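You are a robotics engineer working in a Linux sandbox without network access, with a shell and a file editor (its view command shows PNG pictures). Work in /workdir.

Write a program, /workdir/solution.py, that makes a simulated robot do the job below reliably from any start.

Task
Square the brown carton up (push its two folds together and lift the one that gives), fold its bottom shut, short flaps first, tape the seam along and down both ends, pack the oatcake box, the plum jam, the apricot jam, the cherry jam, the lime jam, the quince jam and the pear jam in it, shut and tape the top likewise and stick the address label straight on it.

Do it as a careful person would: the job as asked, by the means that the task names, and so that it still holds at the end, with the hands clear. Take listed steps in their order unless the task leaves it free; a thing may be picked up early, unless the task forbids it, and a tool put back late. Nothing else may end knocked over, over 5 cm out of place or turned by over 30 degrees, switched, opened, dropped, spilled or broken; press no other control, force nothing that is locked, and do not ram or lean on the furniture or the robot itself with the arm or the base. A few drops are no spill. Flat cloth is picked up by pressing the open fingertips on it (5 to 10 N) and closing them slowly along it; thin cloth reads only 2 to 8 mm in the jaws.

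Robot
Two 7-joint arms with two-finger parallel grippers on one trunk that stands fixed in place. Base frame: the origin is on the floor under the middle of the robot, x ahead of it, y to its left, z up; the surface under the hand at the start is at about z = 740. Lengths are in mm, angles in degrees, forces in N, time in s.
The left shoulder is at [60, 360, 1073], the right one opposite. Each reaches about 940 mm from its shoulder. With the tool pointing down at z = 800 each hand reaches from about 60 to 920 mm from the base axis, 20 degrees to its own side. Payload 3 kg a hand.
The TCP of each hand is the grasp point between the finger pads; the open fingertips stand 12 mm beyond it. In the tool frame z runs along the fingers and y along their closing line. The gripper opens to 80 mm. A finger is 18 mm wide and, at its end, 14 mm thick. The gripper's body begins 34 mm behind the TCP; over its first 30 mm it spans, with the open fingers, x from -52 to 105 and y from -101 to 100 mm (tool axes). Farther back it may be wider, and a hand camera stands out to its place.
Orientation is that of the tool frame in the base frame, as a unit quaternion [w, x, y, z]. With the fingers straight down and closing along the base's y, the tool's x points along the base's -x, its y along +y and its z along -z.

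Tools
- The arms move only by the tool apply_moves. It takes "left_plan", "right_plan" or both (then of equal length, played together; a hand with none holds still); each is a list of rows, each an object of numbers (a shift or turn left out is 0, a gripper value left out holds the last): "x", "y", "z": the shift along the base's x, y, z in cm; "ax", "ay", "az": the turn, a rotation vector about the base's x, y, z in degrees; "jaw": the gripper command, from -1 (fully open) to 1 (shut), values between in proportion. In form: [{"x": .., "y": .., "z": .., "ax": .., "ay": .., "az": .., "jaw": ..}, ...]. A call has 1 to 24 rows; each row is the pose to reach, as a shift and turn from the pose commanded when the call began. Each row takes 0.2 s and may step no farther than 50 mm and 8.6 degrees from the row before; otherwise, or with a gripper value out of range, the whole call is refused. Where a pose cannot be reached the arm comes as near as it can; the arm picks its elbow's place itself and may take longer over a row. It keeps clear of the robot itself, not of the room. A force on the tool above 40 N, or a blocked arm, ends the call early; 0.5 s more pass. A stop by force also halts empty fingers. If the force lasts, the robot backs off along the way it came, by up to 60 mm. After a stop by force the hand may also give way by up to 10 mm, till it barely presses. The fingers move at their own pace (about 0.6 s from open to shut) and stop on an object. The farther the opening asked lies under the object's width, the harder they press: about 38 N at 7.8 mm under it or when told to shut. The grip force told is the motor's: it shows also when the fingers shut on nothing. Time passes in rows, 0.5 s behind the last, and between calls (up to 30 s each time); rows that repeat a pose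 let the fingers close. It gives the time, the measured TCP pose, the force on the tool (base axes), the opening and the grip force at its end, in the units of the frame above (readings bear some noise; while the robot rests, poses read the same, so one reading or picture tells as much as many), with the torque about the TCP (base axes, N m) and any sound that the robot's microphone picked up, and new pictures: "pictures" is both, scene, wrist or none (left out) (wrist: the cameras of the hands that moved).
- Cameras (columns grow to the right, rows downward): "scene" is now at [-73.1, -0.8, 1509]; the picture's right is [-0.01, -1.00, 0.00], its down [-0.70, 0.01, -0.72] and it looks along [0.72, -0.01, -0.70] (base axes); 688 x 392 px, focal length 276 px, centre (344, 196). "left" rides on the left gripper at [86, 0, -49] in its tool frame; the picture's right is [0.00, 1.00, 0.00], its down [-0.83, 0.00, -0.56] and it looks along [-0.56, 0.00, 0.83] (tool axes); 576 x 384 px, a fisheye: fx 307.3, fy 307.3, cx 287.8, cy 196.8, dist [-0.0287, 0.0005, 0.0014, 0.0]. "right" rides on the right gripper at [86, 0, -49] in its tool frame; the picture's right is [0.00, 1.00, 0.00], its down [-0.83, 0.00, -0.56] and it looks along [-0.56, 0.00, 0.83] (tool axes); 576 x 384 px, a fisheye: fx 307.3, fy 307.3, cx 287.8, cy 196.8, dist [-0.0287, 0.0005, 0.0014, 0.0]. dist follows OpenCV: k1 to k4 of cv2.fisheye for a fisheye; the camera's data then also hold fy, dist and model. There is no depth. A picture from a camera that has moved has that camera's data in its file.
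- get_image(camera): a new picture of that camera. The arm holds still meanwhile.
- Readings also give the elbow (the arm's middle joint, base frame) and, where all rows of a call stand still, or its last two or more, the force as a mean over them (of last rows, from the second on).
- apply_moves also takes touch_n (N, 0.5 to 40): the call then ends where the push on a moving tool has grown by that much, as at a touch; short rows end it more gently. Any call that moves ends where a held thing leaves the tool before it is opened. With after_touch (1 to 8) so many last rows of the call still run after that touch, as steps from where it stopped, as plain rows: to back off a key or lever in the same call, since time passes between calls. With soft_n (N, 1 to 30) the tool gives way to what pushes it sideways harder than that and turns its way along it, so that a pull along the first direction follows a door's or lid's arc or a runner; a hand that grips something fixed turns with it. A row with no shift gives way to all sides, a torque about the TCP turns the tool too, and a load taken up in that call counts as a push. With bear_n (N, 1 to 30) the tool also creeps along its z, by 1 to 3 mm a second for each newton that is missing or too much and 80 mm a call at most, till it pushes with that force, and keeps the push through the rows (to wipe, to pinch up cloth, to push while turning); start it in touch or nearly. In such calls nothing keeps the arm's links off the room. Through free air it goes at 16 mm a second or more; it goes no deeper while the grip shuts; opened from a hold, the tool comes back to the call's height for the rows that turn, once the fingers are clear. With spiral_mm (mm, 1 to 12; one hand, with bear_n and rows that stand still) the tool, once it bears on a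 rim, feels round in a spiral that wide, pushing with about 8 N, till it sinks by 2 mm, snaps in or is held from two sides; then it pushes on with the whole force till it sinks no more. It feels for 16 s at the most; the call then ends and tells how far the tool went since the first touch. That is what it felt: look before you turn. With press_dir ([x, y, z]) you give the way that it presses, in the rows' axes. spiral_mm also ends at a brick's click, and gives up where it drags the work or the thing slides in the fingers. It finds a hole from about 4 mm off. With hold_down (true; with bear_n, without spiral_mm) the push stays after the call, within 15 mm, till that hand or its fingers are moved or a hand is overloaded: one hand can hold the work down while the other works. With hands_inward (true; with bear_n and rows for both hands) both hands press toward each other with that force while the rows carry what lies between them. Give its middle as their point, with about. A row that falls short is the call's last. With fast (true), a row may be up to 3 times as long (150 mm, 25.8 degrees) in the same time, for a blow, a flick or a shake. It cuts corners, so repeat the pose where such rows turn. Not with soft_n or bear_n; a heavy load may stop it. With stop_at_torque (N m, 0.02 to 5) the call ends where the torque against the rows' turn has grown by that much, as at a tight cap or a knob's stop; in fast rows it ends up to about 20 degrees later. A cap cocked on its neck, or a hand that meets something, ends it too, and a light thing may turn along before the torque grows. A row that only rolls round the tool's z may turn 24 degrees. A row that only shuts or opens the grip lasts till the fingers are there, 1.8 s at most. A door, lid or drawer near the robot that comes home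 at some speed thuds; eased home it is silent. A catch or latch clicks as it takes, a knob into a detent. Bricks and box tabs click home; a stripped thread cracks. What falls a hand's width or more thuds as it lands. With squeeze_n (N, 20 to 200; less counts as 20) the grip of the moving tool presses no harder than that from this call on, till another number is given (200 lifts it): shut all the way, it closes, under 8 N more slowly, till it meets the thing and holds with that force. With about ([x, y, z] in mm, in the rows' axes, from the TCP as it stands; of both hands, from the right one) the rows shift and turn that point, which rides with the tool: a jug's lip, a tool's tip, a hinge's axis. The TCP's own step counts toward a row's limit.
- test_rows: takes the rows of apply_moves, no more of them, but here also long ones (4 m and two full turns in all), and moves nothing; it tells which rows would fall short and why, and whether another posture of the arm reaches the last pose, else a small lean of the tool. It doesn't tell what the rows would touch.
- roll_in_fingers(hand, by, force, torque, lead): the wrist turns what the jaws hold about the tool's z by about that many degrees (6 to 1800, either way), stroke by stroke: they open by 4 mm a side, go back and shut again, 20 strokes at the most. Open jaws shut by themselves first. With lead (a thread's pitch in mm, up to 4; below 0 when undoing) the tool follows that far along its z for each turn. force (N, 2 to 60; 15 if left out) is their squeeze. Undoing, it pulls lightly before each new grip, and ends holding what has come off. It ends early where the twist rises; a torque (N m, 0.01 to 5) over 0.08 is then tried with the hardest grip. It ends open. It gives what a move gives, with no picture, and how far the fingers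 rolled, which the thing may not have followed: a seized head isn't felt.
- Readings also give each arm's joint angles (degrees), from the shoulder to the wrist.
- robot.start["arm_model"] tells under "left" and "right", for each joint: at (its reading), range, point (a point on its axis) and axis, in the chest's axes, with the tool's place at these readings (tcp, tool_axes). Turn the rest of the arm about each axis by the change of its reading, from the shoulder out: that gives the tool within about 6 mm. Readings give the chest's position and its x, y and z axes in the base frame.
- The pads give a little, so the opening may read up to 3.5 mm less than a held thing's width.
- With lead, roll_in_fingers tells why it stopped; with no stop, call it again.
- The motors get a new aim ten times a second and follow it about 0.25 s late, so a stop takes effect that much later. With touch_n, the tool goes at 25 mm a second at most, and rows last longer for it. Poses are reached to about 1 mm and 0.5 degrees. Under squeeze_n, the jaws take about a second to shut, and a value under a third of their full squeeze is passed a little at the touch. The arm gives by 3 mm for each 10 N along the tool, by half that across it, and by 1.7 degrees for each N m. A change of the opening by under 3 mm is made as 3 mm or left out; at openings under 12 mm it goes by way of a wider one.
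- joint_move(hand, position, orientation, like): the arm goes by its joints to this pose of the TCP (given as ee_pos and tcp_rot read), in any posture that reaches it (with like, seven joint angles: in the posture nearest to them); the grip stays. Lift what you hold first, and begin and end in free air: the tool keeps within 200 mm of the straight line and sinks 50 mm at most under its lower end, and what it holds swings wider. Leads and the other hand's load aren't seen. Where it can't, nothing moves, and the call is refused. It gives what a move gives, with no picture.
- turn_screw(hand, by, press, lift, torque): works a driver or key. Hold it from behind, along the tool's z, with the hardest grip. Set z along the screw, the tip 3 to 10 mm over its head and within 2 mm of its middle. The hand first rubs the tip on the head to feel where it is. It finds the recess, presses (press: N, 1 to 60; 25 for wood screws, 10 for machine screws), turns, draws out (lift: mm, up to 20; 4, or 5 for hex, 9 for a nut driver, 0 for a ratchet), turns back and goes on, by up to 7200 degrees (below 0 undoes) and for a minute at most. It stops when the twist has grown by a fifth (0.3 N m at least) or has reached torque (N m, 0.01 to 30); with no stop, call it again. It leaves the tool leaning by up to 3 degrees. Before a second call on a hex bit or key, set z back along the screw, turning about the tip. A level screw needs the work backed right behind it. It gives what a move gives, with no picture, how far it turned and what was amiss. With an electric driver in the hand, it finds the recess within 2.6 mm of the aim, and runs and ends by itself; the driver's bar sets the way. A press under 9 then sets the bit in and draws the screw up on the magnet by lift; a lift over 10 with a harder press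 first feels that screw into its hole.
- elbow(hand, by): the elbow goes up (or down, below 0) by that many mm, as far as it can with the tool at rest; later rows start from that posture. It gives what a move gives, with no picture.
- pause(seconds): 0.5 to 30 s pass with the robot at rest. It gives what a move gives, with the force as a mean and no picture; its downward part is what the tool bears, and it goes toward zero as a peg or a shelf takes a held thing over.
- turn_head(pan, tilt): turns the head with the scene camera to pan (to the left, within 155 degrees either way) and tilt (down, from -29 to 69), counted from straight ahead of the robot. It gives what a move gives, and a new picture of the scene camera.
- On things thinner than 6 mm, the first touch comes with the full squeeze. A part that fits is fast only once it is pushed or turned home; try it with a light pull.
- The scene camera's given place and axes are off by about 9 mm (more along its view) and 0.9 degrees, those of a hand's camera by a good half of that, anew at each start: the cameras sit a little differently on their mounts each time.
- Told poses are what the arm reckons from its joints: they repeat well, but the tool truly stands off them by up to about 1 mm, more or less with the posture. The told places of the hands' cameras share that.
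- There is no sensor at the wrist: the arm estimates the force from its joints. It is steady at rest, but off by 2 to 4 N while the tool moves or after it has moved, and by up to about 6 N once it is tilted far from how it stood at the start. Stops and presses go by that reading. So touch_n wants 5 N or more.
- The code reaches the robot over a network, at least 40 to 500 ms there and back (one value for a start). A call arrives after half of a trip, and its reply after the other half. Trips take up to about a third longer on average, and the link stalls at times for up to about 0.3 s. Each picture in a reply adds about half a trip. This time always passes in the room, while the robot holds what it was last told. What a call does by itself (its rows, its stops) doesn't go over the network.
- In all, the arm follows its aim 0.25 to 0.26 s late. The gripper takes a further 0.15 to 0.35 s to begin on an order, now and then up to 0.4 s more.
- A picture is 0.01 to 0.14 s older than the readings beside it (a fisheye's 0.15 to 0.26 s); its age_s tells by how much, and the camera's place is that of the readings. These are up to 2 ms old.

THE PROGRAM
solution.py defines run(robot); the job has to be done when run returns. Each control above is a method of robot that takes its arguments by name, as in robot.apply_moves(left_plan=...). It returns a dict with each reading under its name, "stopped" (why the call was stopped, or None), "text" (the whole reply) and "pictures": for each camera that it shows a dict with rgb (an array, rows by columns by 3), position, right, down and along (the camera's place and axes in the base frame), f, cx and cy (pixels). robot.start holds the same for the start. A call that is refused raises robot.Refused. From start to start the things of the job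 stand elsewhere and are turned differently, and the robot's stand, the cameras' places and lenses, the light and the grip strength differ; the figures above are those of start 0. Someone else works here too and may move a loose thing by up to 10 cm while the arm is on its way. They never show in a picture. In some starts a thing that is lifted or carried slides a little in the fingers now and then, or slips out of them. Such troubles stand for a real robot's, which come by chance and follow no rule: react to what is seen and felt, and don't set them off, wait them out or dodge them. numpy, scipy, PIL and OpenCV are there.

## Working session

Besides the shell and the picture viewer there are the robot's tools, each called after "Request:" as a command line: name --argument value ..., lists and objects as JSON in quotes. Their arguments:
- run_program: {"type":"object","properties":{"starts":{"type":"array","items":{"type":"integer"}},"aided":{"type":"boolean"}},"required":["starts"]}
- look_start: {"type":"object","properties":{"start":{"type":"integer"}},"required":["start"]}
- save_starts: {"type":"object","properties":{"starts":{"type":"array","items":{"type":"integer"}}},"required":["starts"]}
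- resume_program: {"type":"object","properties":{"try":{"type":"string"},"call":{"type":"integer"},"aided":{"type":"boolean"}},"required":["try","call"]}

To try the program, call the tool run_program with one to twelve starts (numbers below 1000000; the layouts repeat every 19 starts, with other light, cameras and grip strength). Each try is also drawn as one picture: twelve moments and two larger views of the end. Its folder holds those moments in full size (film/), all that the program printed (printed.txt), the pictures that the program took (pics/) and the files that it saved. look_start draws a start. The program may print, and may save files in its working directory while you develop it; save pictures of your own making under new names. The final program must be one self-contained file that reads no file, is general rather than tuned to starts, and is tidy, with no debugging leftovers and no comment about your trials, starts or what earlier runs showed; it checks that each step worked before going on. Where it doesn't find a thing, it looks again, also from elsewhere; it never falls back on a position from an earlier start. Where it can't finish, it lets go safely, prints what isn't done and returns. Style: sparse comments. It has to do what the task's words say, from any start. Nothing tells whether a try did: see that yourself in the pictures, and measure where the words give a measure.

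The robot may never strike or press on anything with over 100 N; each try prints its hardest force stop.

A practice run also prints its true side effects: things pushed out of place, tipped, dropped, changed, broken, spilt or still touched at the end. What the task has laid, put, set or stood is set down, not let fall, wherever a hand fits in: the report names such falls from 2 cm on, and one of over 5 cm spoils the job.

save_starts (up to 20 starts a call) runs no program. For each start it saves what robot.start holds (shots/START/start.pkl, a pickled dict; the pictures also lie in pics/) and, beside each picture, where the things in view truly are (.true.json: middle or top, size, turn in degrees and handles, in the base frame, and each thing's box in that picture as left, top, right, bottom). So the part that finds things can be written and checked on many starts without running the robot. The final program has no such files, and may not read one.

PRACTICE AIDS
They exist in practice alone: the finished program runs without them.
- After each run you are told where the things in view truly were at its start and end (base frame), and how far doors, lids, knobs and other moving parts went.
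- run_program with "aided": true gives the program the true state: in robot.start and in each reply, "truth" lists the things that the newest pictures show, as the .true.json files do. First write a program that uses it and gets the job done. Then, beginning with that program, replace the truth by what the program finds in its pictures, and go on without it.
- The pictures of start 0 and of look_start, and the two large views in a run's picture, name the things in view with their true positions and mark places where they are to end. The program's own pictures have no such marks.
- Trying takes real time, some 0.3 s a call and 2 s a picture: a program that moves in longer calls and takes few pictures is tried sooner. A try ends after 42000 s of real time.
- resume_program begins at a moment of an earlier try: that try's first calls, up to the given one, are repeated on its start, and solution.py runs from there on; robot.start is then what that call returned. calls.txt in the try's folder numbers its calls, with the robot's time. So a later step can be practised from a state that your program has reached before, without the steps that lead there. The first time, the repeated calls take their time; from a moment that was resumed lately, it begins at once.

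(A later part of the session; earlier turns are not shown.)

```bash
cd /workdir/src; cat p6_job.py | sed -n 1,480p
```

```text
# ---------------------------------------------------------------- the job

SURVEY = ((20, 300, 1080, 0, 0), (130, 220, 1040, 55, 8), (100, 370, 940, 0, 8),
          (170, 340, 1080, -90, 12), (240, 330, 1020, -170, 8))
CAMERA = vec(86, 0, -49)
TURN_UP = dict(low=TABLE + 88.5, high=TABLE + 135.5, rolls=(30, -60), dips=(12, 12), carry=TABLE + 172)
TURN_OVER = dict(low=TABLE + 107, high=TABLE + 82, rolls=(180, 0), dips=(-12, -3, -.1, -.1, .1, .1, 4, 13), carry=TABLE + 180)
SPREAD, HALF_SHUT, SHUT = [-58, -58, -18, -18], [87, 87, 44, 44], [90] * 4
# Jars at one end of the carton: x, y, the hand's yaw, its pitch on the jar, and the jar's tilt on the way in.
SLOTS = (56, 79, 0, -6, 16), (-56, 79, 180, -6, 16), (0, 72, 180, -12, 0)
LOOKS = {BOX: [BOX, FALLEN_BOX], FALLEN_BOX: [BOX, FALLEN_BOX], FALLEN_JAR: [JAR]}
WIDTHS = {JAR: [49], FALLEN_JAR: [49, 63], BOX: [39], FALLEN_BOX: [59], GUN: [22]}
TURNS = {JAR: range(0, 360, 30), FALLEN_JAR: (0, -30, 30), BOX: (0, 180), FALLEN_BOX: (0, 180), GUN: [0]}
# Pitches and cants of the hand for moving goods, the easiest first.
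SLANTS = (((0, 15, -15, 30, -30, 42, -42, -52), [0]), ((20, -20, 25, -25, -30), [0]), ((-36, -47, -52), [0]),
          ((0, 30, -30, 42, -42, -50), (-14, 14)))
RAISING = [(vec(12, 0, TABLE + 25), Ry(lean) @ Rz(yaw) @ DOWN, opening)
           for opening in (80, 68) for lean, yaw in ((48, 0), (35, 180), (25, 180))]
SHIFTING = [(Rz(yaw) @ vec(-10 * np.sign(pitch), 0, TABLE + 29), Rz(yaw) @ Rx(cant) @ Ry(-pitch) @ DOWN, 80)
            for pitch, cant, yaw in product((0, 20, -20, 35, -35, -50), (0, 12, -12), range(0, 360, 90))]
BY_NECK, BY_TAIL = 14, 28                    # the hand's pitch on the tape gun, to carry it and to drag it


def stretch(hand, p, R):
    """How far the wrist must at least be from the shoulder; 719 is a straight arm."""
    x, y, z = (p - SHOULDERS[hand]) @ R
    return np.hypot(np.hypot(x, y) - 88, z - 210)


def footprint(frame, path):
    """The places on the table over which a hand comes lower than the goods' tops."""
    P = np.concatenate([frame.points(p + hand_points(w) @ R.T) for p, R, w in path])
    return P[P[:, 2] < JAR_TOP + 15] * (1, 1, 0) + UP * TABLE


def floor(frame, length, width):
    return np.array([frame.at(x, y, TABLE) for x in np.linspace(-length, length, 9) for y in np.linspace(-width, width, 9)])


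def grasps(kind, pitches, cants=(0,)):
    """Ways to hold a thing, in its own frame."""
    if kind is GUN:
        return [(vec(-80 * (pitch == BY_TAIL), 0, TABLE + 29), Ry(-pitch) @ DOWN, 56) for pitch in pitches]
    openings = [opening for opening in (80, 64) if opening > WIDTHS[kind][0] + 12]
    yaws = range(0, 360, 10 if kind is JAR else 180)
    return [(Rz(yaw) @ vec(-6 * np.sign(pitch) * (abs(pitch) > 45), 0, kind.top - 3 - np.clip(abs(pitch) - 12, 0, 30) / 6),
             Rz(yaw) @ Rx(cant) @ Ry(-pitch) @ DOWN, opening)
            for opening, pitch, cant, yaw in product(openings, pitches, cants, yaws)]


def gun_floor(frame):
    """The places on the table that the tape gun and a hand on it take up."""
    return np.r_[footprint(frame, grasps(GUN, [BY_TAIL, BY_NECK])), floor(frame.moved(40, 20), 150, 62)]


def capacity(spots, taken, enough):
    """How many more jars fit on some spots once one is taken."""
    for count in range(enough):
        spots = spots[np.linalg.norm(spots - taken, axis=1) > 70]
        if not len(spots):
            return count
        taken = spots[np.linalg.norm(spots - spots.mean(0), axis=1).argmax()]
    return enough


def find_bench(robot):
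    pictures = [robot.start['pictures'][h] for h in SIDES]
    return find_table([View(p, table_colour(p), np.zeros(6)) for p in pictures])


def within_reach(gun):
    """Where a tape gun that lies there has to be drawn, along its handle, before it can be lifted."""
    places = [gun.moved(-d, 0) for d in range(0, 150, 10)]
    return min(places, key=lambda place: max(703, stretch(RIGHT, *place.pose(*grasps(GUN, [BY_NECK])[0])[:2])))


class Job:
    flap = 1                                 # the long flap that the right hand works on: 1 is the far one
    sliding = 20, 0, 12                      # how the hands slide the carton: depth under its rim, roll and dip
    gun_pitch, gun_hold = BY_NECK, Ry(7) @ DOWN
    label_hold = tool((1, 0, -1), (0, 1, 0))
    taping_posture = vec(61, 4, -42, 139, -156, 53, -4)

    def __init__(self, robot):
        self.robot, self.bot = robot, Pilot(robot)
        self.green, self.mounts = {}, {h: np.zeros(6) for h in SIDES}
        self.held, self.gun_home, self.views = {}, None, []

    # ---- looking

    def look(self, *hands):
        """Views from hands' cameras. Pictures lag, so the arms first come to rest."""
        self.bot.rest()
        pictures = {h: self.robot.get_image(camera=h)['pictures'][h] for h in hands}
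        for h, picture in pictures.items():
            if h not in self.green:
                self.green[h] = table_colour(picture)
        return [View(picture, self.green[h], self.mounts[h]) for h, picture in pictures.items()]

    def stand_at(self, posts, frame):
        """Brings hands to poses to look from, or as near as the walls and their reach allow."""
        bot, paths = self.bot, {}
        for hand, post in posts.items():
            p, R = frame.pose(*post)
            x, y, z = bot.table.local(p)
            out = bot.table.at(x, np.clip(y, 180 - bot.half_width, bot.half_width - 180), z) - SHOULDERS[hand]
            places = [SHOULDERS[hand] + out * (share, share, 1) for share in np.linspace(1, .5, 51) * max(1, 340 / norm(out[:2]))]
            paths[hand] = [(min(places, key=lambda p: max(690, stretch(hand, p, R))), R, 80)]
        bot.travel(paths)

    def survey(self):
        bot = self.bot
        bot.table, bot.half_width = find_bench(self.robot)
        views = {h: [] for h in SIDES}
        for shift in (0, 0, 0, 0, 0), (20, -70, 50, 25, 0), (-20, 40, 30, -25, 0):
            for x, y, z, yaw, pitch in np.add(SURVEY, shift):
                self.stand_at({h: (vec(x, s * y, z), Rz(s * yaw) @ Ry(pitch) @ DOWN) for h, s in SIDES.items()}, bot.table)
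                for h, view in zip(SIDES, self.look(*SIDES)):
                    views[h].append(view)
            if self.take_stock(views):
                return self.settle()
        raise Trouble('not all things are in sight')

    def take_stock(self, views):
        """Finds the things of the job in both hands' views. Tells whether all are there."""
        bot, every = self.bot, views[LEFT] + views[RIGHT]
        area = bot.table.moved(300, 0), 760, 1240
        self.box, self.label, self.gun, self.carton = (Thing(k, k.search(every, *area)[0][1]) for k in (BOX, LABEL, GUN, FLAT))
        bot.things = [self.box, self.label, self.gun, self.carton]

        def lids():
            found = JAR.search(every, bot.table.moved(230, 0), 500, 1200, count=12)
            return [Frame(f.x, f.y, 0) for score, f in found if score > JAR.least and bot.gap(f.at(0, 0, TABLE)) > 12]

        self.mounts = calibrate(views, lids()[:6])
        bot.table, bot.half_width = find_table(every)
        jars = [Thing(JAR, f) for f in (JAR.fit(every, f) for f in lids()) if f][:6]
        frames = [thing.kind.fit(every, thing.frame) for thing in bot.things]
        if len(jars) < 6 or None in frames:
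            return False
        for thing, frame in zip(bot.things, frames):
            thing.frame = frame
        self.goods = [self.box] + name_jams(every, jars)
        bot.things += jars
        return True

    def settle(self):
        x = self.bot.table.x + 92
        y = -3 - .6 * (x - 620)
        spare = np.clip(y - self.bot.table.y + self.bot.half_width - 475, 0, 25)
        self.work, self.hang = Frame(x, y - spare, -6 - spare / 6), Frame(570, -20, 0)

    def sightings(self, kind, thing, views, size):
        """Places on the table near a thing's last one that look like a kind and are not taken, as (score, frame)."""
        return [(score, f) for score, f in kind.search(views, thing.frame, size + 160, size + 160, count=4)
                if score > kind.least and f.distance(thing.frame) < size / 2 and self.bot.table.local(f.origin)[0] > -20
                and self.bot.gap(f.at(0, 0, kind.top - 15), thing) > 5]

    def refind(self, thing, views, size=260, kinds=None):
        """Finds a thing at or near its last place. Tells whether it was found."""
        for kind in kinds or LOOKS.get(thing.kind, [thing.kind]):
            for place in [thing.frame] * (kind is GUN) + [f for _, f in self.sightings(kind, thing, views, size)]:
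                frame = kind.fit(views, place)
                if frame and (kind is not BOX or plain_top(views, frame)):
                    thing.become(kind, frame)
                    return True
        return False

    def find_fallen(self, jar, views):
        others = [thing for thing in self.bot.things if thing is not jar]
        for score, frame in self.sightings(FALLEN_JAR, jar, [view.without(others) for view in views], 400):
            if score > JAR.search(views, frame, 120, 120)[0][0]:
                jar.become(FALLEN_JAR, frame)
                return True
        return False

    def look_at(self, hand, frame, z, back, yaw):
        self.stand_at({hand: (vec(min(frame.x - back, 760), frame.y, z), Rz(yaw) @ DOWN)}, BASE)
        return self.look(hand)

    def look_for(self, hand, thing):
        """Looks for a thing from several sides. A fallen jar is stood up; the box may stay on its side."""
        for post in 2 * [(960, 50, 0), (1040, 110, 30), (1040, 110, -30)]:
            views = self.look_at(hand, thing.frame, *post)
            if thing.kind in (JAR, FALLEN_JAR) and self.find_fallen(thing, views):
                if self.find_fallen(thing, self.look_at(hand, thing.frame, 960, 0, 0)) and self.stand_up(hand, thing):
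                    return
            elif self.refind(thing, views, 400):
                return
        raise Trouble(f'the {thing.name} is not to be found')

    def inspect(self, shape, angles):
        """Looks at the carton from its ends and finds its place and the angles of its shape."""
        for higher in 0, 90, 150:
            z = max(shape(angles)[..., 2].max() + 110, TABLE + 290) + higher
            self.stand_at({h: ((0, end * 250, z), crosswise(end, 14)) for h, end in self.ends().items()}, self.carton.frame)
            self.views = self.look(*SIDES)
            choices = range(0, 139, 6) if shape is lying else [a for a in range(-72, 91, 6) if a > min(angles) - 75]
            frame, found, match = self.fit_carton(shape, angles, choices)
            if match > .45:
                self.carton.frame, self.carton.blocks = frame, bounds(shape(found))
                return found
        raise Trouble('the carton is not as it should be')

    def fit_carton(self, shape, angles, choices=()):
        return fit_carton(self.views, self.carton.frame, shape, angles, choices)

    # ---- picking and placing

    def choose(self, hand, options, thing):
        """The best of some (frame, grasp) pairs for a hand, or None."""
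        bot, ranked = self.bot, []
        for rank, (frame, grasp) in enumerate(options):
            p, R, opening = frame.pose(*grasp)
            room = min(bot.room_along(hand, [(p + UP * z, R) for z in (0, 20, 50, 100)], opening=opening, skip=thing),
                       (p + BODY @ R.T)[:, 2].min() - TABLE - 10)
            twist = abs(lean_and_yaw(hand, p, R) - lean_and_yaw(hand, *bot.aim[hand]))[2]
            if room > 2 and (reach := stretch(hand, p, R)) < 716:
                ranked.append((min(room, 20) - max(0, reach - 670, 330 - reach) / 3 - twist / 25
                               - norm(lean_and_yaw(hand, p, R)[:2]) / 3 + opening / 4, rank))
        for first_try in True, False:
            found = []
            for merit, rank in sorted(ranked, reverse=True)[:16]:
                if found and merit <= max(found)[0]:
                    break
                frame, grasp = options[rank]
                way = bot.plan(hand, [frame.pose(*offset(grasp, 0, 0, z)) for z in (45, 0, 88)])
                if way.margin > 5:
                    found.append((merit - 15 * (way.plain < 12), rank))
            if found:
                return options[max(found)[1]]
            if ranked and first_try:
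                bot.draw_back(hand)
        return None

    def pick(self, hand, thing, pitches, cants=(0,), lift=88):
        """Looks at a thing from close by and takes it. Tells if there was a way to."""
        bot = self.bot
        for _ in range(6):
            choice = self.choose(hand, [(thing.frame, g) for g in grasps(thing.kind, pitches, cants)], thing)
            if choice is None:
                return False
            kind, (planned, grasp) = thing.kind, choice
            try:
                bot.travel({hand: [offset(grasp, 0, 0, z) for z in (45, 0, 88)]}, planned)
            except NoWay:
                return False
            height = max(45, 94 - grasp[1][2] @ CAMERA) + 60 * (BY_TAIL in pitches)
            bot.glide({hand: planned.pose(*offset(grasp[:2], 0, 0, height))})
            if not self.refind(thing, self.look(hand)):
                self.look_for(hand, thing)
                continue
            if thing.kind is not GUN:
                thing.frame = thing.frame.moved(0, 0, wrap(planned.yaw - thing.frame.yaw) if thing.kind is JAR
                                                else 180 * round(wrap(planned.yaw - thing.frame.yaw) / 180))
            if thing.kind is kind and thing.frame.distance(planned) < 10 and abs(wrap(thing.frame.yaw - planned.yaw)) < 8:
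                if self.take(hand, thing, grasp, lift):
                    return True
        raise Trouble(f'the {thing.name} cannot be picked up')

    def take(self, hand, thing, grasp, lift=88):
        bot = self.bot
        widths, squeeze = vec(*WIDTHS[thing.kind]), 200 if thing.kind is GUN else 20
        bot.play({hand: [offset(grasp, 0, 0, 30)]}, thing.frame)
        if bot.feel(hand, thing.frame.at(*grasp[0]), 9) or abs(bot.grip(hand, 0, squeeze_n=squeeze) - widths).min() > 6:
            bot.grip(hand, grasp[2])
            bot.shift({hand: UP * 45}, step=20)
            return False
        bot.things.remove(thing)
        closing = grasp[1][:, 1]
        grasp = grasp[0], turn(np.degrees(np.cross(closing, unit(closing * (1, 1, 0))))) @ grasp[1], grasp[2]
        self.held[hand] = thing, grasp
        bot.load[hand] = (thing.corners() - grasp[0]) @ grasp[1]
        bot.shift({hand: UP * lift}, step=16)
        return True

    def put(self, hand, frame, pose, way, play, clear, blind):
        """Lowers what a hand holds by some offsets from a pose till it stands, and lets go. Tells if there was room."""
        bot = self.bot
        over = offset(pose[:2], *way[0][:2], clear)
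        try:
            bot.travel({hand: [over, pose[:2], over]}, frame)
        except NoWay:
            return False
        if blind:
            bot.play({hand: [offset(over, 0, 0, -blind)]}, frame, step=12, rest=1)
        bot.feel(hand, frame.points(pose[0] + way), 14 if self.held[hand][0] is self.gun else 7)
        if bot.pose(hand)[0][2] > pose[0][2] + 18:
            bot.play({hand: [over]}, frame, step=20)
            return False
        self.let_go(hand, play, clear)
        return True

    def let_go(self, hand, play, clear):
        bot = self.bot
        bot.grip(hand, min(80, bot.width(hand) + play))
        del self.held[hand]
        bot.load[hand] = np.zeros((0, 3))
        bot.shift({hand: UP * 30}, step=12)
        bot.shift({hand: UP * (clear - 25)})

    def put_on_table(self, hand, *zones):
        """Stands what a hand holds outside the first zone that leaves a place, else where it came from.
        Tells if it has moved."""
        thing, grasp = self.held[hand]
        home = thing.frame
        for places in chain(*(self.free_places(hand, thing, zone) for zone in zones), [[home]]):
            places = [f.moved(0, 0, yaw) for f in places for yaw in TURNS[thing.kind]]
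            while choice := self.choose(hand, [(f, (*grasp[:2], self.bot.width(hand) + 18)) for f in places], thing):
                if self.put(hand, choice[0], grasp, [-3 * UP], 14, 88, 0):
                    thing.frame = choice[0]
                    self.bot.things.append(thing)
                    return thing.frame.distance(home) > 1
                places = [f for f in places if f.distance(choice[0]) > 70]
        raise Trouble(f'no place for the {thing.name}')

    def stand_up(self, hand, jar):
        """Stands a fallen jar up, or else lays it where there is room for that. Tells if it stands."""
        for left in 3, 2, 1, 0:
            raising = self.choose(hand, [(jar.frame, g) for g in RAISING], jar)
            if raising or not (left and self.thin_out(jar.frame, 100)):
                break
        choice = raising or self.choose(hand, [(jar.frame, g) for g in SHIFTING], jar)
        require(choice, f'the {jar.name} has fallen out of reach')
        _, R, opening = grasp = choice[1]
        self.bot.travel({hand: [offset(grasp, 0, 0, z) for z in (60, 0, 60)]}, jar.frame)
        if not self.take(hand, jar, grasp):
            return False
        zone = floor(self.work, 110, 200)
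        if raising:
            jar.become(JAR, jar.frame)
            self.held[hand] = jar, (vec(0, 0, TABLE + 44), Ry(-90) @ R, opening)
        else:
            zone = np.r_[zone, floor(self.bot.table.moved(200, SIDES[hand] * (self.bot.half_width - 35)), 200, 35)]
        self.put_on_table(hand, zone)
        return bool(raising)

    def handle(self, hand, errand):
        """Does an errand with a thing in the hand, and begins anew when that slips out."""
        lost = None
        for _ in range(5):
            try:
                if lost:
                    self.look_for(hand, lost)
                return errand()
            except Slipped:
                require(hand in self.held, 'a hand lost its hold')
                lost, _ = self.held.pop(hand)
                self.bot.load[hand] = np.zeros((0, 3))
                self.bot.grip(hand, 80)
                lost.frame = Frame(*self.bot.pose(hand)[0][:2], lost.frame.yaw)
                self.bot.things.append(lost)
        raise Trouble('things keep slipping out of the fingers')

    def look_over(self):
        """Makes sure of where the loose things are now."""
        self.stand_at({h: (vec(40, s * 310, 1050), DOWN) for h, s in SIDES.items()}, self.bot.table)
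        views = self.look(*SIDES)
        for thing in self.bot.things:
            seen, known = [min(views, key=lambda view: norm(view.position - thing.frame.origin))], thing.frame
            if thing is not self.carton and not thing.kind.fit(seen, known):
                if self.refind(thing, seen, kinds=[thing.kind]) and thing.frame.distance(known) < 15:
                    thing.frame = known

    def hand_for(self, place):
        return LEFT if place.y > self.work.y else RIGHT

    def ends(self):
        """The carton's end that each hand works at."""
        return {h: side * np.sign(cos(self.carton.frame.yaw)) for h, side in SIDES.items()}

    def tumbling_legs(self, end, start, how):
        goal = self.work.moved(0, 0, 180 * round((start.yaw - self.work.yaw) / 180))
        return tumbling_legs(end, start, goal, **how)

    def squared(self, angle, slide):
        """Where the carton will lie when it has been opened from an angle."""
        return self.carton.frame.moved(*slide).moved(0, 25 * (1 - cos(angle)) - 47)

    def squaring_paths(self, angle, slide):
        """Both hands' waypoints for opening the carton and for standing it up."""
        return {h: [self.carton.frame.pose(*w) for w in sum(opening_legs(end, angle, slide), [])]
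                + sum(self.tumbling_legs(end, self.squared(angle, slide), TURN_UP), [])
                for h, end in self.ends().items()}

    def best_slide(self, angle):
        """How the carton should slide while it is opened, so that the hands reach it and keep off the tools."""
        def cost(slide):
            paths = self.squaring_paths(angle, slide)
            P = footprint(BASE, paths[LEFT] + paths[RIGHT])
            from_edge = self.bot.table.local(self.squared(angle, slide).origin)[0]
            wrists = self.bot.table.local(np.array([p - 295 * R[:, 2] for p, R, _ in paths[LEFT] + paths[RIGHT]]))
            return (max([695] + [stretch(h, *w[:2]) for h in SIDES for w in paths[h]]) + norm(slide) / 100
                    + max(0, abs(wrists[:, 1]).max() + (55 if angle else 15) - self.bot.half_width)
                    + max(0, 20 - min(thing.gap(P).min() for thing in (self.gun, self.label))) + max(0, 115 - from_edge))

        if angle > 30 or cost((0, 0, 0)) < 698:
            return 0, 0, 0
        return min(product((0, -35, -70), (30, 0, -30, -60, -90, -120), vec(0, -.5, -1) * wrap(self.carton.frame.yaw, 180)), key=cost)

    def squaring_zone(self, angle, slide):
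        P = [footprint(BASE, path) for path in self.squaring_paths(angle, slide).values()]
        return np.concatenate(P + [floor(self.carton.frame, 136, 130 + 85 * cos(angle)), floor(self.work, 95, 130),
                                   floor(self.squared(angle, slide), 136, 130)])

    def tumbling_zone(self, start, how):
        P = [footprint(BASE, sum(self.tumbling_legs(end, start, how), [])) for end in (1, -1)]
        return np.concatenate(P + [floor(self.work, 95, 130)])

    def gun_zone(self):
        near, home = within_reach(self.gun.frame), self.gun_home or self.gun.frame
        drags = [footprint(place, grasps(GUN, [BY_TAIL])) for place in (near, home) if near.distance(home) > 5]
        return np.concatenate([footprint(near, grasps(GUN, [BY_NECK])), *drags])

    def loose(self):
        return [t for t in self.goods if t in self.bot.things]

    def stand_aside(self, thing, zone):
        """Moves a thing out of a zone, if possible to where it may stay till it is packed."""
        hand, later = self.hand_for(thing.frame), [self.gun_zone(), self.tumbling_zone(self.work, TURN_OVER)]
        if self.box in self.loose() and thing is not self.box:
            later += [footprint(self.box.frame, grasps(self.box.kind, [0]))]

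        def errand():
            return (any(self.pick(hand, thing, *slants) for slants in SLANTS)
                    and self.put_on_table(hand, np.concatenate([zone, *later]), zone))

        return self.handle(hand, errand)

    def make_room(self, zone):
        """Stands goods aside that are in a zone, or that will be hard to reach."""
        moved = False
        for _ in range(14):
            awkward = [t for t in self.loose()
                       if t.gap(zone).min() < 18 or not 330 < norm((t.frame.origin - SHOULDERS[self.hand_for(t.frame)])[:2]) < 790]
            if any(self.stand_aside(thing, zone) for thing in awkward):
                moved = True
            elif moved:
                self.look_over()
                moved = False
            else:
                break
        require(all(t.gap(zone).min() > -10 for t in self.loose()), 'there is no room to work in')

    def thin_out(self, place, size):
        """Stands one of the goods that are nearest to a place aside. Tells if it could."""
        near = [t for t in self.loose() if t.kind is not FALLEN_JAR and t.frame.distance(place) < 200]
        return any(self.stand_aside(t, floor(place, size, size)) for t in sorted(near, key=lambda t: t.frame.distance(place))[:3])

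    def fetch(self, hand, thing, pitch):
        """Picks a thing up as it has to be held for packing; first moves it or a neighbour if need be."""
        for left in 4, 3, 2, 1, 0:
            if self.pick(hand, thing, (pitch,)):
                return
            require(left and self.thin_out(thing.frame, 50), f'the {thing.name} is out of reach')

    def drag_gun(self, hand, goal):
        """Slides the tape gun by its tail to a place that depends on where it lies."""
        def errand():
            require(self.pick(hand, self.gun, [BY_TAIL], lift=0), 'the tape gun is out of reach')
            self.gun_home = self.gun_home or self.gun.frame
            place = goal(self.gun.frame)
            self.bot.play({hand: [self.held[hand][1][:2]]}, place, step=10)
            self.let_go(hand, 14, 88)
            self.gun.frame = place
            self.bot.things.append(self.gun)

        self.handle(hand, errand)

    def take_gun(self):
        for _ in range(3):
            self.make_room(self.gun_zone())
            if within_reach(self.gun.frame).distance(self.gun.frame):
                self.drag_gun(RIGHT, within_reach)
            if self.pick(RIGHT, self.gun, [self.gun_pitch]):
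                self.gun_home = self.gun_home or self.gun.frame
                return
        raise Trouble('the tape gun is out of reach')

    def return_gun(self):
```

```bash
cd /workdir/src; cat p6_job.py | sed -n 480,940p
```

```text
    def return_gun(self):
        def errand():
            if RIGHT not in self.held:
                self.take_gun()
            self.gun.frame = within_reach(self.gun_home)
            self.put_on_table(RIGHT)

        self.handle(RIGHT, errand)
        if self.gun.frame.distance(self.gun_home) > 32:
            self.drag_gun(RIGHT, lambda _: self.gun_home)

    def free_places(self, hand, thing, keep_free):
        """Batches of places for a thing on one hand's side. The first leave room for others that have to move."""
        bot, merits, foot = self.bot, {}, thing.corners()[::2]
        yaws = {JAR: [0], FALLEN_JAR: [180]}.get(thing.kind, (0, 45, 90, 135))
        for x, y, yaw in product(np.arange(35, 420, 12), np.arange(bot.half_width - 48, -100, -12), yaws):
            frame = bot.table.moved(x, SIDES[hand] * y, yaw)
            reach = norm((frame.origin - SHOULDERS[hand])[:2])
            if 350 < reach < 780 and self.hand_for(frame) == hand:
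                spare = Thing(thing.kind, frame).gap(keep_free).min()
                room = min(bot.gap(frame.points(foot)).min(), bot.table.local(frame.points(foot))[:, 0].min() + 10)
                if spare > 22 and room > 10 and bot.gap(frame.at(0, 0, TABLE + 130)) > 60:
                    merits[frame] = min(room, 40) + min(spare, 40) / 2 - max(0, reach - 750) / 2 - frame.distance(thing.frame) / 25
        waiting = sum(self.hand_for(t.frame) == hand and t.gap(keep_free).min() < 18 for t in self.loose())
        spots = np.array([f.origin for f in merits])
        left = {f: capacity(spots, f.origin, waiting) for f in merits}
        apart = []
        for f in sorted(merits, key=lambda f: (left[f], merits[f]), reverse=True):
            if all(f.distance(g) > 30 for g in apart):
                apart.append(f)
        for count in range(waiting, -1, -1):
            yield [f for f in apart if left[f] == count][:9]

    # ---- the steps

    def begin(self, legs, *args, hands=SIDES, like=None, frame=None):
        """Travels to where a manoeuvre on the carton starts; gives its legs, ready to play."""
        legs = {h: legs(self.ends()[h], *args) for h in hands}
        self.bot.travel({h: sum(legs[h], []) for h in hands}, frame or self.carton.frame, like)
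        return [dict(zip(hands, leg)) for leg in zip(*legs.values())]

    def back_out(self):
        self.bot.opening = {h: min(80, self.bot.width(h) + 6) for h in SIDES}
        for shift in (0, 10, 25), (0, 20, 15), (0, 0, 100):
            with suppress(Stopped, Slipped):
                self.bot.shift({h: vec(*shift) * (1, end, 1) for h, end in self.ends().items()}, self.carton.frame, step=12)

    def perform(self, legs, *args, steps):
        """Plays a manoeuvre of both hands, and backs out of it if they are stopped."""
        try:
            for leg, step in zip(self.begin(legs, *args), steps):
                with suppress(Slipped):
                    self.bot.play(leg, self.carton.frame, step=step, degrees=8, rest=2)
        except Stopped:
            self.back_out()

    def square(self, angle=0):
        """Opens the carton, from the angle at which its walls stand, till it stays square."""
        for left in 4, 3, 2, 1, 0:
            if abs(angle - 90) < 14:
                return
            require(left, 'the carton does not stay square')
            try:
                self.open_out(0 if angle < 6 else min(angle, 80))
            except Stopped:
                self.back_out()
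            angle = self.inspect(lying, [85])[0]

    def open_out(self, angle):
        """Opens the carton well past square, since its creases spring back."""
        bot, (lifter, holder) = self.bot, sorted(SIDES, key=self.ends().get)
        for last_try in False, False, True:
            frame, slide = self.carton.frame, self.best_slide(angle)
            self.make_room(self.squaring_zone(angle, slide))
            down, meet, lift, let_go, *_ = self.begin(opening_legs, angle, slide)
            bot.play(down, frame, step=20)
            if angle or last_try or lies_flat_at(self.look(holder, lifter), frame):
                break
            self.inspect(lying, [0])
            self.look_over()
        bot.play(meet, frame, step=8)
        bot.play(lift, frame, step=5, degrees=4, rest=2)
        self.carton.frame = self.squared(angle, slide)
        sunk = bot.press({lifter: -UP}, lambda: bot.force(lifter)[2], 9, 2, 12)
        over, to_stop, back = ({lifter: leg} for leg in opening_legs(-1, angle, slide, sunk)[4:])
        bot.play({holder: let_go[holder]}, frame, step=25)
        bot.play(over, frame, step=6, rest=1)
        with suppress(Stopped):
            bot.play(to_stop, frame, step=5, touch_n=10)
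        bot.play(back, frame, step=10)

    def clasping_frame(self):
        return self.carton.frame

    def tumble(self, how, shape, angles):
        """Takes the carton between both hands, turns it and sets it down at the work place."""
        bot = self.bot
        for _ in range(3):
            frame = self.clasping_frame()
            self.make_room(self.tumbling_zone(frame, how))
            with suppress(Stopped):
                over, near, meet, carry, release, away = self.begin(self.tumbling_legs, frame, how, frame=BASE)
                bot.play(over, step=30)
                bot.play(near, step=10)
                bot.play(meet, step=4)
                bot.play({h: [clasp(end, frame, how['low'], how['rolls'][0], how['dips'][0])] for h, end in self.ends().items()},
                         step=3, rest=2)
                if sum(end * bot.force(h) for h, end in self.ends().items()) @ frame.R[:, 1] / 2 > 9:
                    break
            self.back_out()
            found = self.inspect(shape, angles)
            if shape is lying:
                self.square(found[0])
        else:
            raise Trouble('the hands get no hold on the carton')
        bot.play(carry, step=14, degrees=6)
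        self.carton.frame = self.work
        try:
            bot.play(release, step=3)
            bot.play(away)
        except Stopped:
            self.back_out()

    def shut(self, shape, rim, angles):
        """Folds the short flaps in, then the long ones over them, creasing each so that it stays."""
        creased = False
        for _ in range(9):
            angles = self.inspect(shape, angles)
            short, long = min(angles[:2]), min(angles[2:])
            if creased and short > 70 and long > 35:
                return
            creased = short > 70 and long > 23
            if creased:
                self.perform(crease_long_legs, rim, self.flap, steps=(40, 8, 10, 30))
                angles = HALF_SHUT
            elif short > 35:
                self.perform(tuck_legs, rim, steps=(40, 8, 40, 40, 8, 20))
                angles = [85, 85, 33, 33]
            else:
                self.perform(crease_short_legs, rim, short - 2, steps=(40, 12, 25))
                angles = [50, 50, *angles[2:]]
        raise Trouble('the flaps do not stay folded')

    def slide(self, shape, rim, angles):
        """Slides the carton to the work place."""
        depth, roll, dip = self.sliding
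        z = rim - depth
        self.tumble(dict(low=z, high=z, rolls=(roll, roll), dips=(dip, dip), carry=z), shape, angles)
        self.inspect(shape, angles)

    def align(self, shape, rim, angles):
        for _ in range(2):
            if self.carton.frame.distance(self.work) > 10 or abs(self.carton.frame.yaw - self.work.yaw) > 2.5:
                self.slide(shape, rim, angles)

    def tape(self, shape, rim):
        angles = HALF_SHUT
        for _ in range(2):
            self.align(shape, rim, angles)
            self.run_tape(shape, rim)
            angles = self.inspect(shape, SHUT)
            if min(angles[2:]) > 78 and tape_gaps(self.views, self.carton.frame, rim + LID) == 0:
                return
        raise Trouble('the tape does not hold the seam')

    def run_tape(self, shape, rim):
        bot, frame = self.bot, self.carton.frame
        legs, hanging = partial(taping_legs, rim + LID, self.gun_hold), self.hang.pose(GUN_HANGS, GUN_UPRIGHT @ self.gun_hold)

        def path(leans):
            return [hanging] + [frame.pose(*w) for w in sum(legs(*leans), [])]

        def leans_from(postures):
            def margin(leans):
                return bot.trace(RIGHT, postures, densify(path(leans)))[1].max()

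            weak, least = ramp(bot.squeeze(RIGHT), 34, 24), (18, -66)
            enough = min(10, max(0, margin(least) - 6))
            options = product(np.arange(36 + 14 * weak, 20, -5), np.arange(-66 - 9 * weak, -65, 3))
            return next((leans for leans in options if margin(leans) > enough), least)

        def get_ready():
            self.take_gun()
            behind, push, off = self.begin(trimming_legs, hands=[LEFT], frame=self.hang)
            bot.travel({RIGHT: path(leans_from(bot.postures(RIGHT, *hanging)))}, like=self.taping_posture)
            leans = leans_from(bot.joints(RIGHT)[None])
            bot.play(behind, self.hang, step=25)
            bot.play(push, self.hang, step=8, rest=2)
            bot.play(off, self.hang, step=25)
            bot.load[RIGHT] = (self.gun.corners() - self.held[RIGHT][1][0]) @ self.gun_hold
            bot.play({RIGHT: legs(*leans)[0]}, frame, step=25)
            return leans

        leans = self.handle(RIGHT, get_ready)
        down, meet, up = ({RIGHT: leg} for leg in legs(*leans)[1:4])
        near, shut, ease, aside, back, lower, stay, rise, leave = self.begin(hold_legs, rim, hands=[LEFT])
        bot.play(near, frame)
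        bot.play(shut, frame, rest=2)
        self.carton.blocks = bounds(shape(SHUT))
        bot.play(down, frame, step=25, rest=2)
        tare = bot.force(RIGHT)[2]
        bot.play(meet, frame, step=4, rest=2)
        bot.play(up, frame, step=5, degrees=3, rest=2)
        sink = bot.press({RIGHT: -UP}, lambda: bot.force(RIGHT)[2] - tare, 9, 5.6, 10)
        first, second, corner, end, cut, away = ({RIGHT: leg} for leg in legs(*leans, sink)[4:])
        bot.play(first, frame, step=8, rest=2)
        bot.play(ease, frame, step=4)
        bot.play(aside, frame)
        bot.play(second, frame, step=8, degrees=4, rest=2)
        bot.play(back, frame)
        with suppress(Stopped):
            bot.play(lower, frame)
            bot.play(stay, frame, step=5, rest=2)
        bot.play(corner, frame, step=5, rest=2)
        bot.play(end, frame, step=5, rest=2)
        bot.play(cut, frame, step=8, degrees=3)
        bot.play(rise, frame)
        bot.mind_elbow(LEFT, leave[LEFT], frame)
        bot.play(leave, frame)
        self.handle(RIGHT, lambda: RIGHT in self.held and bot.play(away, frame))
        self.return_gun()

    def spread(self):
        """Bends the top flaps outward, so that the hands fit in."""
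        self.make_room(floor(self.work, 135, 205))
        angles = [0] * 4
        for _ in range(6):
            angles = self.inspect(TOP_UP, angles)
            if max(angles[:2]) > -42:
                self.perform(spread_short_legs, steps=(25, 10, 25))
                angles = [*SPREAD[:2], *angles[2:]]
            elif max(angles[2:]) > -11:
                self.perform(spread_long_legs, steps=(25, 10, 25))
                angles = SPREAD
            else:
                return
        raise Trouble('the top flaps do not stay open')

    def pack(self):
        """The box goes in the middle, and three jars at each end."""
        slots = {side: list(SLOTS) for side in SIDES.values()}
        for thing in self.goods:
            hand = self.hand_for(thing.frame)
            side = SIDES[hand] if slots[SIDES[hand]] else -SIDES[hand]
            x, *slot = (28, 0, 0, 0, 0) if thing is self.box else slots[side].pop(0)
            require(any(self.handle(hand, lambda: self.stow(hand, thing, side, x + dx, *slot)) for dx in (0, -4, 4)),
                    f'the {thing.name} does not go in')

    def stow(self, hand, thing, side, x, y, yaw, pitch, tilt):
        bot, frame = self.bot, self.carton.frame
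        self.fetch(hand, thing, pitch)
        if thing is self.box:
            pose, way = (vec(x, y, thing.kind.top + 1), DOWN), [-3 * UP]
        else:
            lean = Rx(side * 10) @ Rz(yaw) @ Ry(-tilt)
            foot = vec(x, side * y, TABLE + 8 + 25 * norm(lean[2, :2]))
            pose = foot + lean @ UP * (self.held[hand][1][0][2] - TABLE), lean @ Ry(-pitch) @ DOWN
            # A tilted jar is not pressed down, or its foot slides. The middle one goes in where there is most room.
            way = [UP] if tilt else [(0, side * (WIDTHS[self.box.kind][0] / 2 - 37), 14), (0, 0, 14), -3 * UP]
        stowed = self.put(hand, frame, pose, way, 7, 190, 120)
        if stowed:
            bot.travel({hand: [(vec(0, SIDES[hand] * 250, TABLE + 290), DOWN, 80)]}, frame)
        else:
            self.put_on_table(hand, floor(frame, 110, 200))
            self.inspect(TOP_UP, SPREAD)
        return stowed

    def peel_label(self):
        bot = self.bot
        near, scoop, peel, lift = peeling_legs(self.label_hold)
        for _ in range(4):
            planned = self.label.frame = Frame(self.label.frame.x, self.label.frame.y, wrap(self.label.frame.yaw, 180, bot.table.yaw))
            bot.travel({LEFT: [(*w, 26) for w in near + scoop + lift]}, planned)
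            bot.play({LEFT: near}, planned)
            if not self.refind(self.label, self.look(LEFT)):
                self.look_for(LEFT, self.label)
            elif self.label.frame.distance(planned) < 10:
                frame = self.label.frame.moved(0, 0, 180 * round((planned.yaw - self.label.frame.yaw) / 180))
                with suppress(Stopped):
                    bot.play({LEFT: scoop}, frame, step=5, rest=1)
                    bot.grip(LEFT, 0, squeeze_n=20)
                with suppress(Slipped):
                    bot.play({LEFT: peel}, frame, step=4)
                bot.play({LEFT: lift}, frame, step=15)
                if not self.refind(self.label, self.look(LEFT)):
                    return
        raise Trouble('the label does not come off its stand')

    def lay_label(self):
        bot, frame = self.bot, self.carton.frame
        bot.load[LEFT] = np.array([(0, 0, 110)])
        _, over, pin, unpin = self.begin(pinning_legs, self.flap, hands=[RIGHT])
        near, lay, off, away = self.begin(labelling_legs, self.flap, self.label_hold, hands=[LEFT])
        bot.play(near, frame, step=15, rest=3)
        with suppress(Slipped):
            bot.play(lay, frame, step=6, rest=1)
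        bot.load[LEFT] = np.zeros((0, 3))
        bot.play(over, frame, step=20)
        bot.play(pin, frame, step=5, rest=2)
        bot.grip(LEFT, 12)
        bot.play(off, frame, step=5)
        bot.play(away, frame, step=15)
        bot.play(unpin, frame, step=20)

    def stick_label(self):
        bot = self.bot
        self.peel_label()
        for _ in range(3):
            self.lay_label()
            if place := self.find_stuck_label():
                break
        require(place, 'the label is not on the carton')
        hand = self.hand_for(self.work)
        spots = [(vec(x, 0, RIM + LID + 12), Rz(90 * np.sign(place.yaw)).T @ crosswise(SIDES[hand], 0), 30) for x in (-38, 0, 38)]
        bot.travel({hand: [offset(w, 0, 0, z) for w in spots for z in (30, 0)]}, place)
        for spot in spots:
            bot.play({hand: [offset(spot, 0, 0, 12)]}, place)
            require(bot.feel(hand, place.at(*spot[0]) - 6 * UP, 7), 'the label is not pressed on')
            bot.shift({hand: 14 * UP}, step=10)
        place = self.find_stuck_label()
        require(place and abs(wrap(place.yaw - self.carton.frame.yaw, 90)) < 8, 'the label is not straight')

    def find_stuck_label(self):
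        self.inspect(TOP_UP, SHUT)
        return STUCK_LABEL.fit(self.views, STUCK_LABEL.search(self.views, self.carton.frame, 260, 320)[0][1])

    def steps(self):
        return (('looking round', self.survey),
                ('squaring the carton', self.square),
                ('standing it bottom up', lambda: self.tumble(TURN_UP, lying, [85])),
                ('shutting the bottom', lambda: self.shut(BOTTOM_UP, HIGH_RIM, [0] * 4)),
                ('taping the bottom', lambda: self.tape(BOTTOM_UP, HIGH_RIM)),
                ('turning it over', lambda: self.tumble(TURN_OVER, BOTTOM_UP, SHUT)),
                ('spreading the top flaps', self.spread),
                ('packing', self.pack),
                ('shutting the top', lambda: self.shut(TOP_UP, RIM, SPREAD)),
                ('taping the top', lambda: self.tape(TOP_UP, RIM)),
                ('sticking the label on', self.stick_label),
                ('drawing the hands back', self.look_over))

    def give_up(self):
        """Sets down what the hands hold and draws them back."""
        def set_down(hand):
            self.put_on_table(hand, *[floor(self.work, 110, 200)] * (self.held[hand][0] is not self.gun))

        for hand, act in [*product(self.held, [set_down]), *product(SIDES, [self.bot.draw_back])]:
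            with suppress(Trouble, self.robot.Refused):
                act(hand)


class SidelongJob(Job):
    """The job at a table so far off to the left that the right arm only reaches its edge.
    The left hand does all the fetching, and the carton goes nearer to the right arm to be taped."""
    flap, sliding = -1, (30, 36, 35)
    gun_pitch, gun_hold = 20, Ry(-20) @ DOWN
    label_hold = tool((1, 0, -1), (0, -1, 0))
    taping_posture = None

    def settle(self):
        table = self.bot.table
        nearest = table.moved(0, table.local(SHOULDERS[RIGHT])[1])
        self.work, self.taping = nearest.moved(72, 100, -24), nearest.moved(68, 10, -3)
        self.handover, self.hang = nearest.moved(146, -283, -12), self.taping.moved(-40, -120)
        self.bot.home[RIGHT] = nearest.at(-320, -180, 1080)

    def hand_for(self, place):
        return LEFT

    def pick(self, hand, *args, **options):
        if hand == LEFT:
            self.bot.draw_back(RIGHT)
        return super().pick(hand, *args, **options)

    def look_at(self, hand, frame, z, back, yaw):
        if hand == LEFT:
            self.bot.draw_back(RIGHT)
        self.stand_at({hand: (vec(-back, 0, z), Rz(yaw) @ DOWN)}, Frame(frame.x, frame.y, bearing(frame.origin - SHOULDERS[hand])))
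        return self.look(hand)

    def clasping_frame(self):
        """The right hand cannot face a carton that is turned farther than for taping; clasping it turns it back."""
        return self.carton.frame.moved(0, 0, min(0, wrap(self.taping.yaw - self.carton.frame.yaw, 180)))

    def gun_zone(self):
        return np.concatenate([gun_floor(within_reach(self.handover)), gun_floor(self.handover), floor(self.taping, 95, 130)])

    def steps(self):
        first, *others, last = super().steps()
        return (first, ('bringing the tape gun near', self.hand_gun_over), ('turning the flat carton', self.turn_round), *others,
                ('putting the tape gun back', lambda: self.bring_gun(self.gun_place)), last)

    def hand_gun_over(self):
        self.bring_gun(self.handover)
        self.gun_place, self.gun_home = self.gun_home or self.gun.frame, self.handover

    def bring_gun(self, place):
        for _ in range(4):
            self.look_for(LEFT, self.gun)
            if self.gun.frame.moved(45, 0).distance(place.moved(45, 0)) < 25:
                return
            self.make_room(np.concatenate(np.linspace(gun_floor(self.gun.frame), gun_floor(place), 8)))
            self.drag_gun(LEFT, lambda _: place)
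        raise Trouble('the tape gun does not come along')

    def turn_round(self):
        """Turns the flat carton under two fingertips, till the fold that gives lies on the left hand's side.
        They rub it to and fro meanwhile, since it follows their twist only while it slides."""
        bot, goal = self.bot, self.work.moved(20, -47, 180)
        places = goal, goal.moved(-12, -28)
        for _ in range(14):
            frame = self.carton.frame
            rest = wrap(goal.yaw - frame.yaw, about=60)
            if frame.distance(goal) < 15 and abs(rest) < 5:
                return
            self.make_room(np.concatenate([floor(frame, 136, 205)]
                                          + [floor(place.moved(0, 0, a), 136, 205) for place in places for a in range(0, 180, 15)]))
            twist = np.clip(rest, -70, 70) * (frame.distance(goal) < 60)
            yaws = middle_yaw(LEFT, goal.origin) + twist * np.linspace(-.5, .5, 3 + 2 * int(abs(twist) / 9))
            holds = [Rz(yaw) @ DOWN for yaw in yaws]
            bot.draw_back(RIGHT)
            bot.travel({LEFT: [(frame.at(0, 0, TABLE + 43), holds[0], 80), (goal.at(0, 0, TABLE + 25), holds[-1])]})
            with suppress(Stopped):
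                bot.press({LEFT: -UP}, lambda: bot.force(LEFT)[2], 15, 3, 30)
                z = bot.aim[LEFT][0][2]
                bot.play({LEFT: [(places[i % 2].at(0, 0, z), R) for i, R in enumerate(holds)]}, step=11, rest=1)
                self.carton.frame = Frame(goal.x, goal.y, frame.yaw + .6 * twist)
            bot.shift({LEFT: 40 * UP}, step=10)
            self.inspect(lying, [0])
        raise Trouble('the flat carton does not come round')

    def tape(self, shape, rim):
        """The carton is turned on the first part of its way and then taken anew, since it drifts as it turns."""
        self.bring_gun(self.handover)
        usual, self.work = self.work, self.taping.moved(0, 58)
        self.slide(shape, rim, HALF_SHUT)
        self.work = self.taping
        super().tape(shape, rim)
        self.work = usual if shape is BOTTOM_UP else self.taping.moved(30, 100, -3)
        self.align(shape, rim, SHUT)


def run(robot):
    table, _ = find_bench(robot)
    job = SidelongJob(robot) if table.local(SHOULDERS[RIGHT])[0] < -620 else Job(robot)
    names, steps = zip(*job.steps())
    for i, step in enumerate(steps):
        try:
            step()
        except Exception as trouble:
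            print(f'Stopped: {trouble}. Not done:', ', '.join(names[i:]))
            job.give_up()
            return
    print('The carton is packed, taped and labelled.')
```

```bash
cd /workdir/dev; cat rep.py; cat t131.py; cat ../src/go.sh; cat ../src/mk.sh
```

```text
# rebuilds a moment of a run on the fake robot
from fake import *
import io
def moment(run,step,n,layout=5):
    r=FakeRobot(layout)
    class U(pickle.Unpickler):
        def persistent_load(s,k): return r if k=='robot' else {'DevSide':FakeSide,'DevJob':FakeJob}.get(k) or globals()[k]
    job=U(open(glob.glob(f'/workdir/runs/{run}/state{step}_*.pkl')[0],'rb')).load(); r.job=job; job.n=layout
    rec=[x for x in map(json.loads,open(f'/workdir/runs/{run}/log.jsonl')) if x['n']<=n and 'left_joint angles' in x][-1]
    r.arms=job.bot.arms
    for h in SIDES:
        r.q[h]=vec(*rec[h+'_joint angles'])[None]; w,x,y,z=rec[h+'_tcp_rot']; r.aim[h]=vec(*rec[h+'_ee_pos']),Rotation.from_quat([x,y,z,w]).as_matrix()
        r.st[h+'_gripper_width']=rec[h+'_gripper_width']; r.st[h+'_finger_force']=rec[h+'_finger_force']; job.bot.opening[h]=rec[h+'_gripper_width']
    job.bot.state=r.out(); job.bot.aim=dict(r.aim)
    return r,job
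def show(b,hand,path,like=None):
    for spare in 18,70:
        fl=b.flight(hand,b.aim[hand],path[0],spare); w=b.way_along(hand,fl,path,like)
        print(' spare',spare,'margin %.0f plain %.0f'%(w.margin,w.plain),'top',w.top[0],'entry',w.entry[0],'arc',len(w.arc),'Q',w.postures[0].round() if len(w.postures) else None)
        q=b.joints(hand); o=[]
        for x in densify([b.aim[hand],fl[0]])+fl:
            q,miss=b.arms[hand].follow(q[None],*x[:2]); q=q[0]; o.append((why(b,hand,q,None)[::-1],round(miss[0]),round(b.room(hand,*x[:2])),q.round()))
        print('   worst',min(o,key=lambda x:x[0][0]-20*max(0,x[1]-1)),'room',min(x[2] for x in o),'first',o[0])
from rep import *
r,job=moment('137_start81',12,891); b=job.bot; b.load[LEFT]=np.array([(0,0,110)])
job.begin(labelling_legs,job.flap,job.label_hold,hands=[LEFT]); print(r.n,r.warn,b.joints(LEFT))
exec(open('t130.py').read().split('for n in')[0])
for le in (18,-66),(26,-66):
    r,job,b,path=prep(332); r.refuse=lambda h,p,like:norm(r.aim[h][0]-p)>100 and norm(r.aim[h][0]-b.home[h])>-1 and norm(p-b.home[h])>5
    b.travel({RIGHT:path(le)}); print(r.n,r.warn,b.joints(RIGHT),b.margin_along(RIGHT,path(le)))
r,job,b,path=prep(335); b.travel({RIGHT:path(le)}); print(r.n,r.warn,b.joints(RIGHT),b.margin_along(RIGHT,path(le)))
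#!/bin/bash
# go.sh ORACLE first last [run]   builds the dev solution; with a run, embeds that run's state for the first step
cd /workdir/src
python3 - "$@" <<'P' > /tmp/x_run.py
import sys,glob,base64
o,first,last=sys.argv[1:4]; print('ORACLE =',bool(int(o)))
if len(sys.argv)>4:
    f=glob.glob(f'/workdir/runs/{sys.argv[4]}/state{first}_*.pkl')[0]; n=int(f[:-4].split('_')[-1]); print('resume at call',n,file=sys.stderr)
    print(f'import base64\ndef run(robot): drive(robot,{first},{last},base64.b64decode({base64.b64encode(open(f,"rb").read())!r}),{n})')
else: print(f'def run(robot): drive(robot,{first},{last})')
P
./mk.sh dbg.py $EXTRA /tmp/x_run.py
#!/bin/bash
cd /workdir/src; cat p[0-9]_*.py "$@" > /workdir/solution.py; python3 -m py_compile /workdir/solution.py
```

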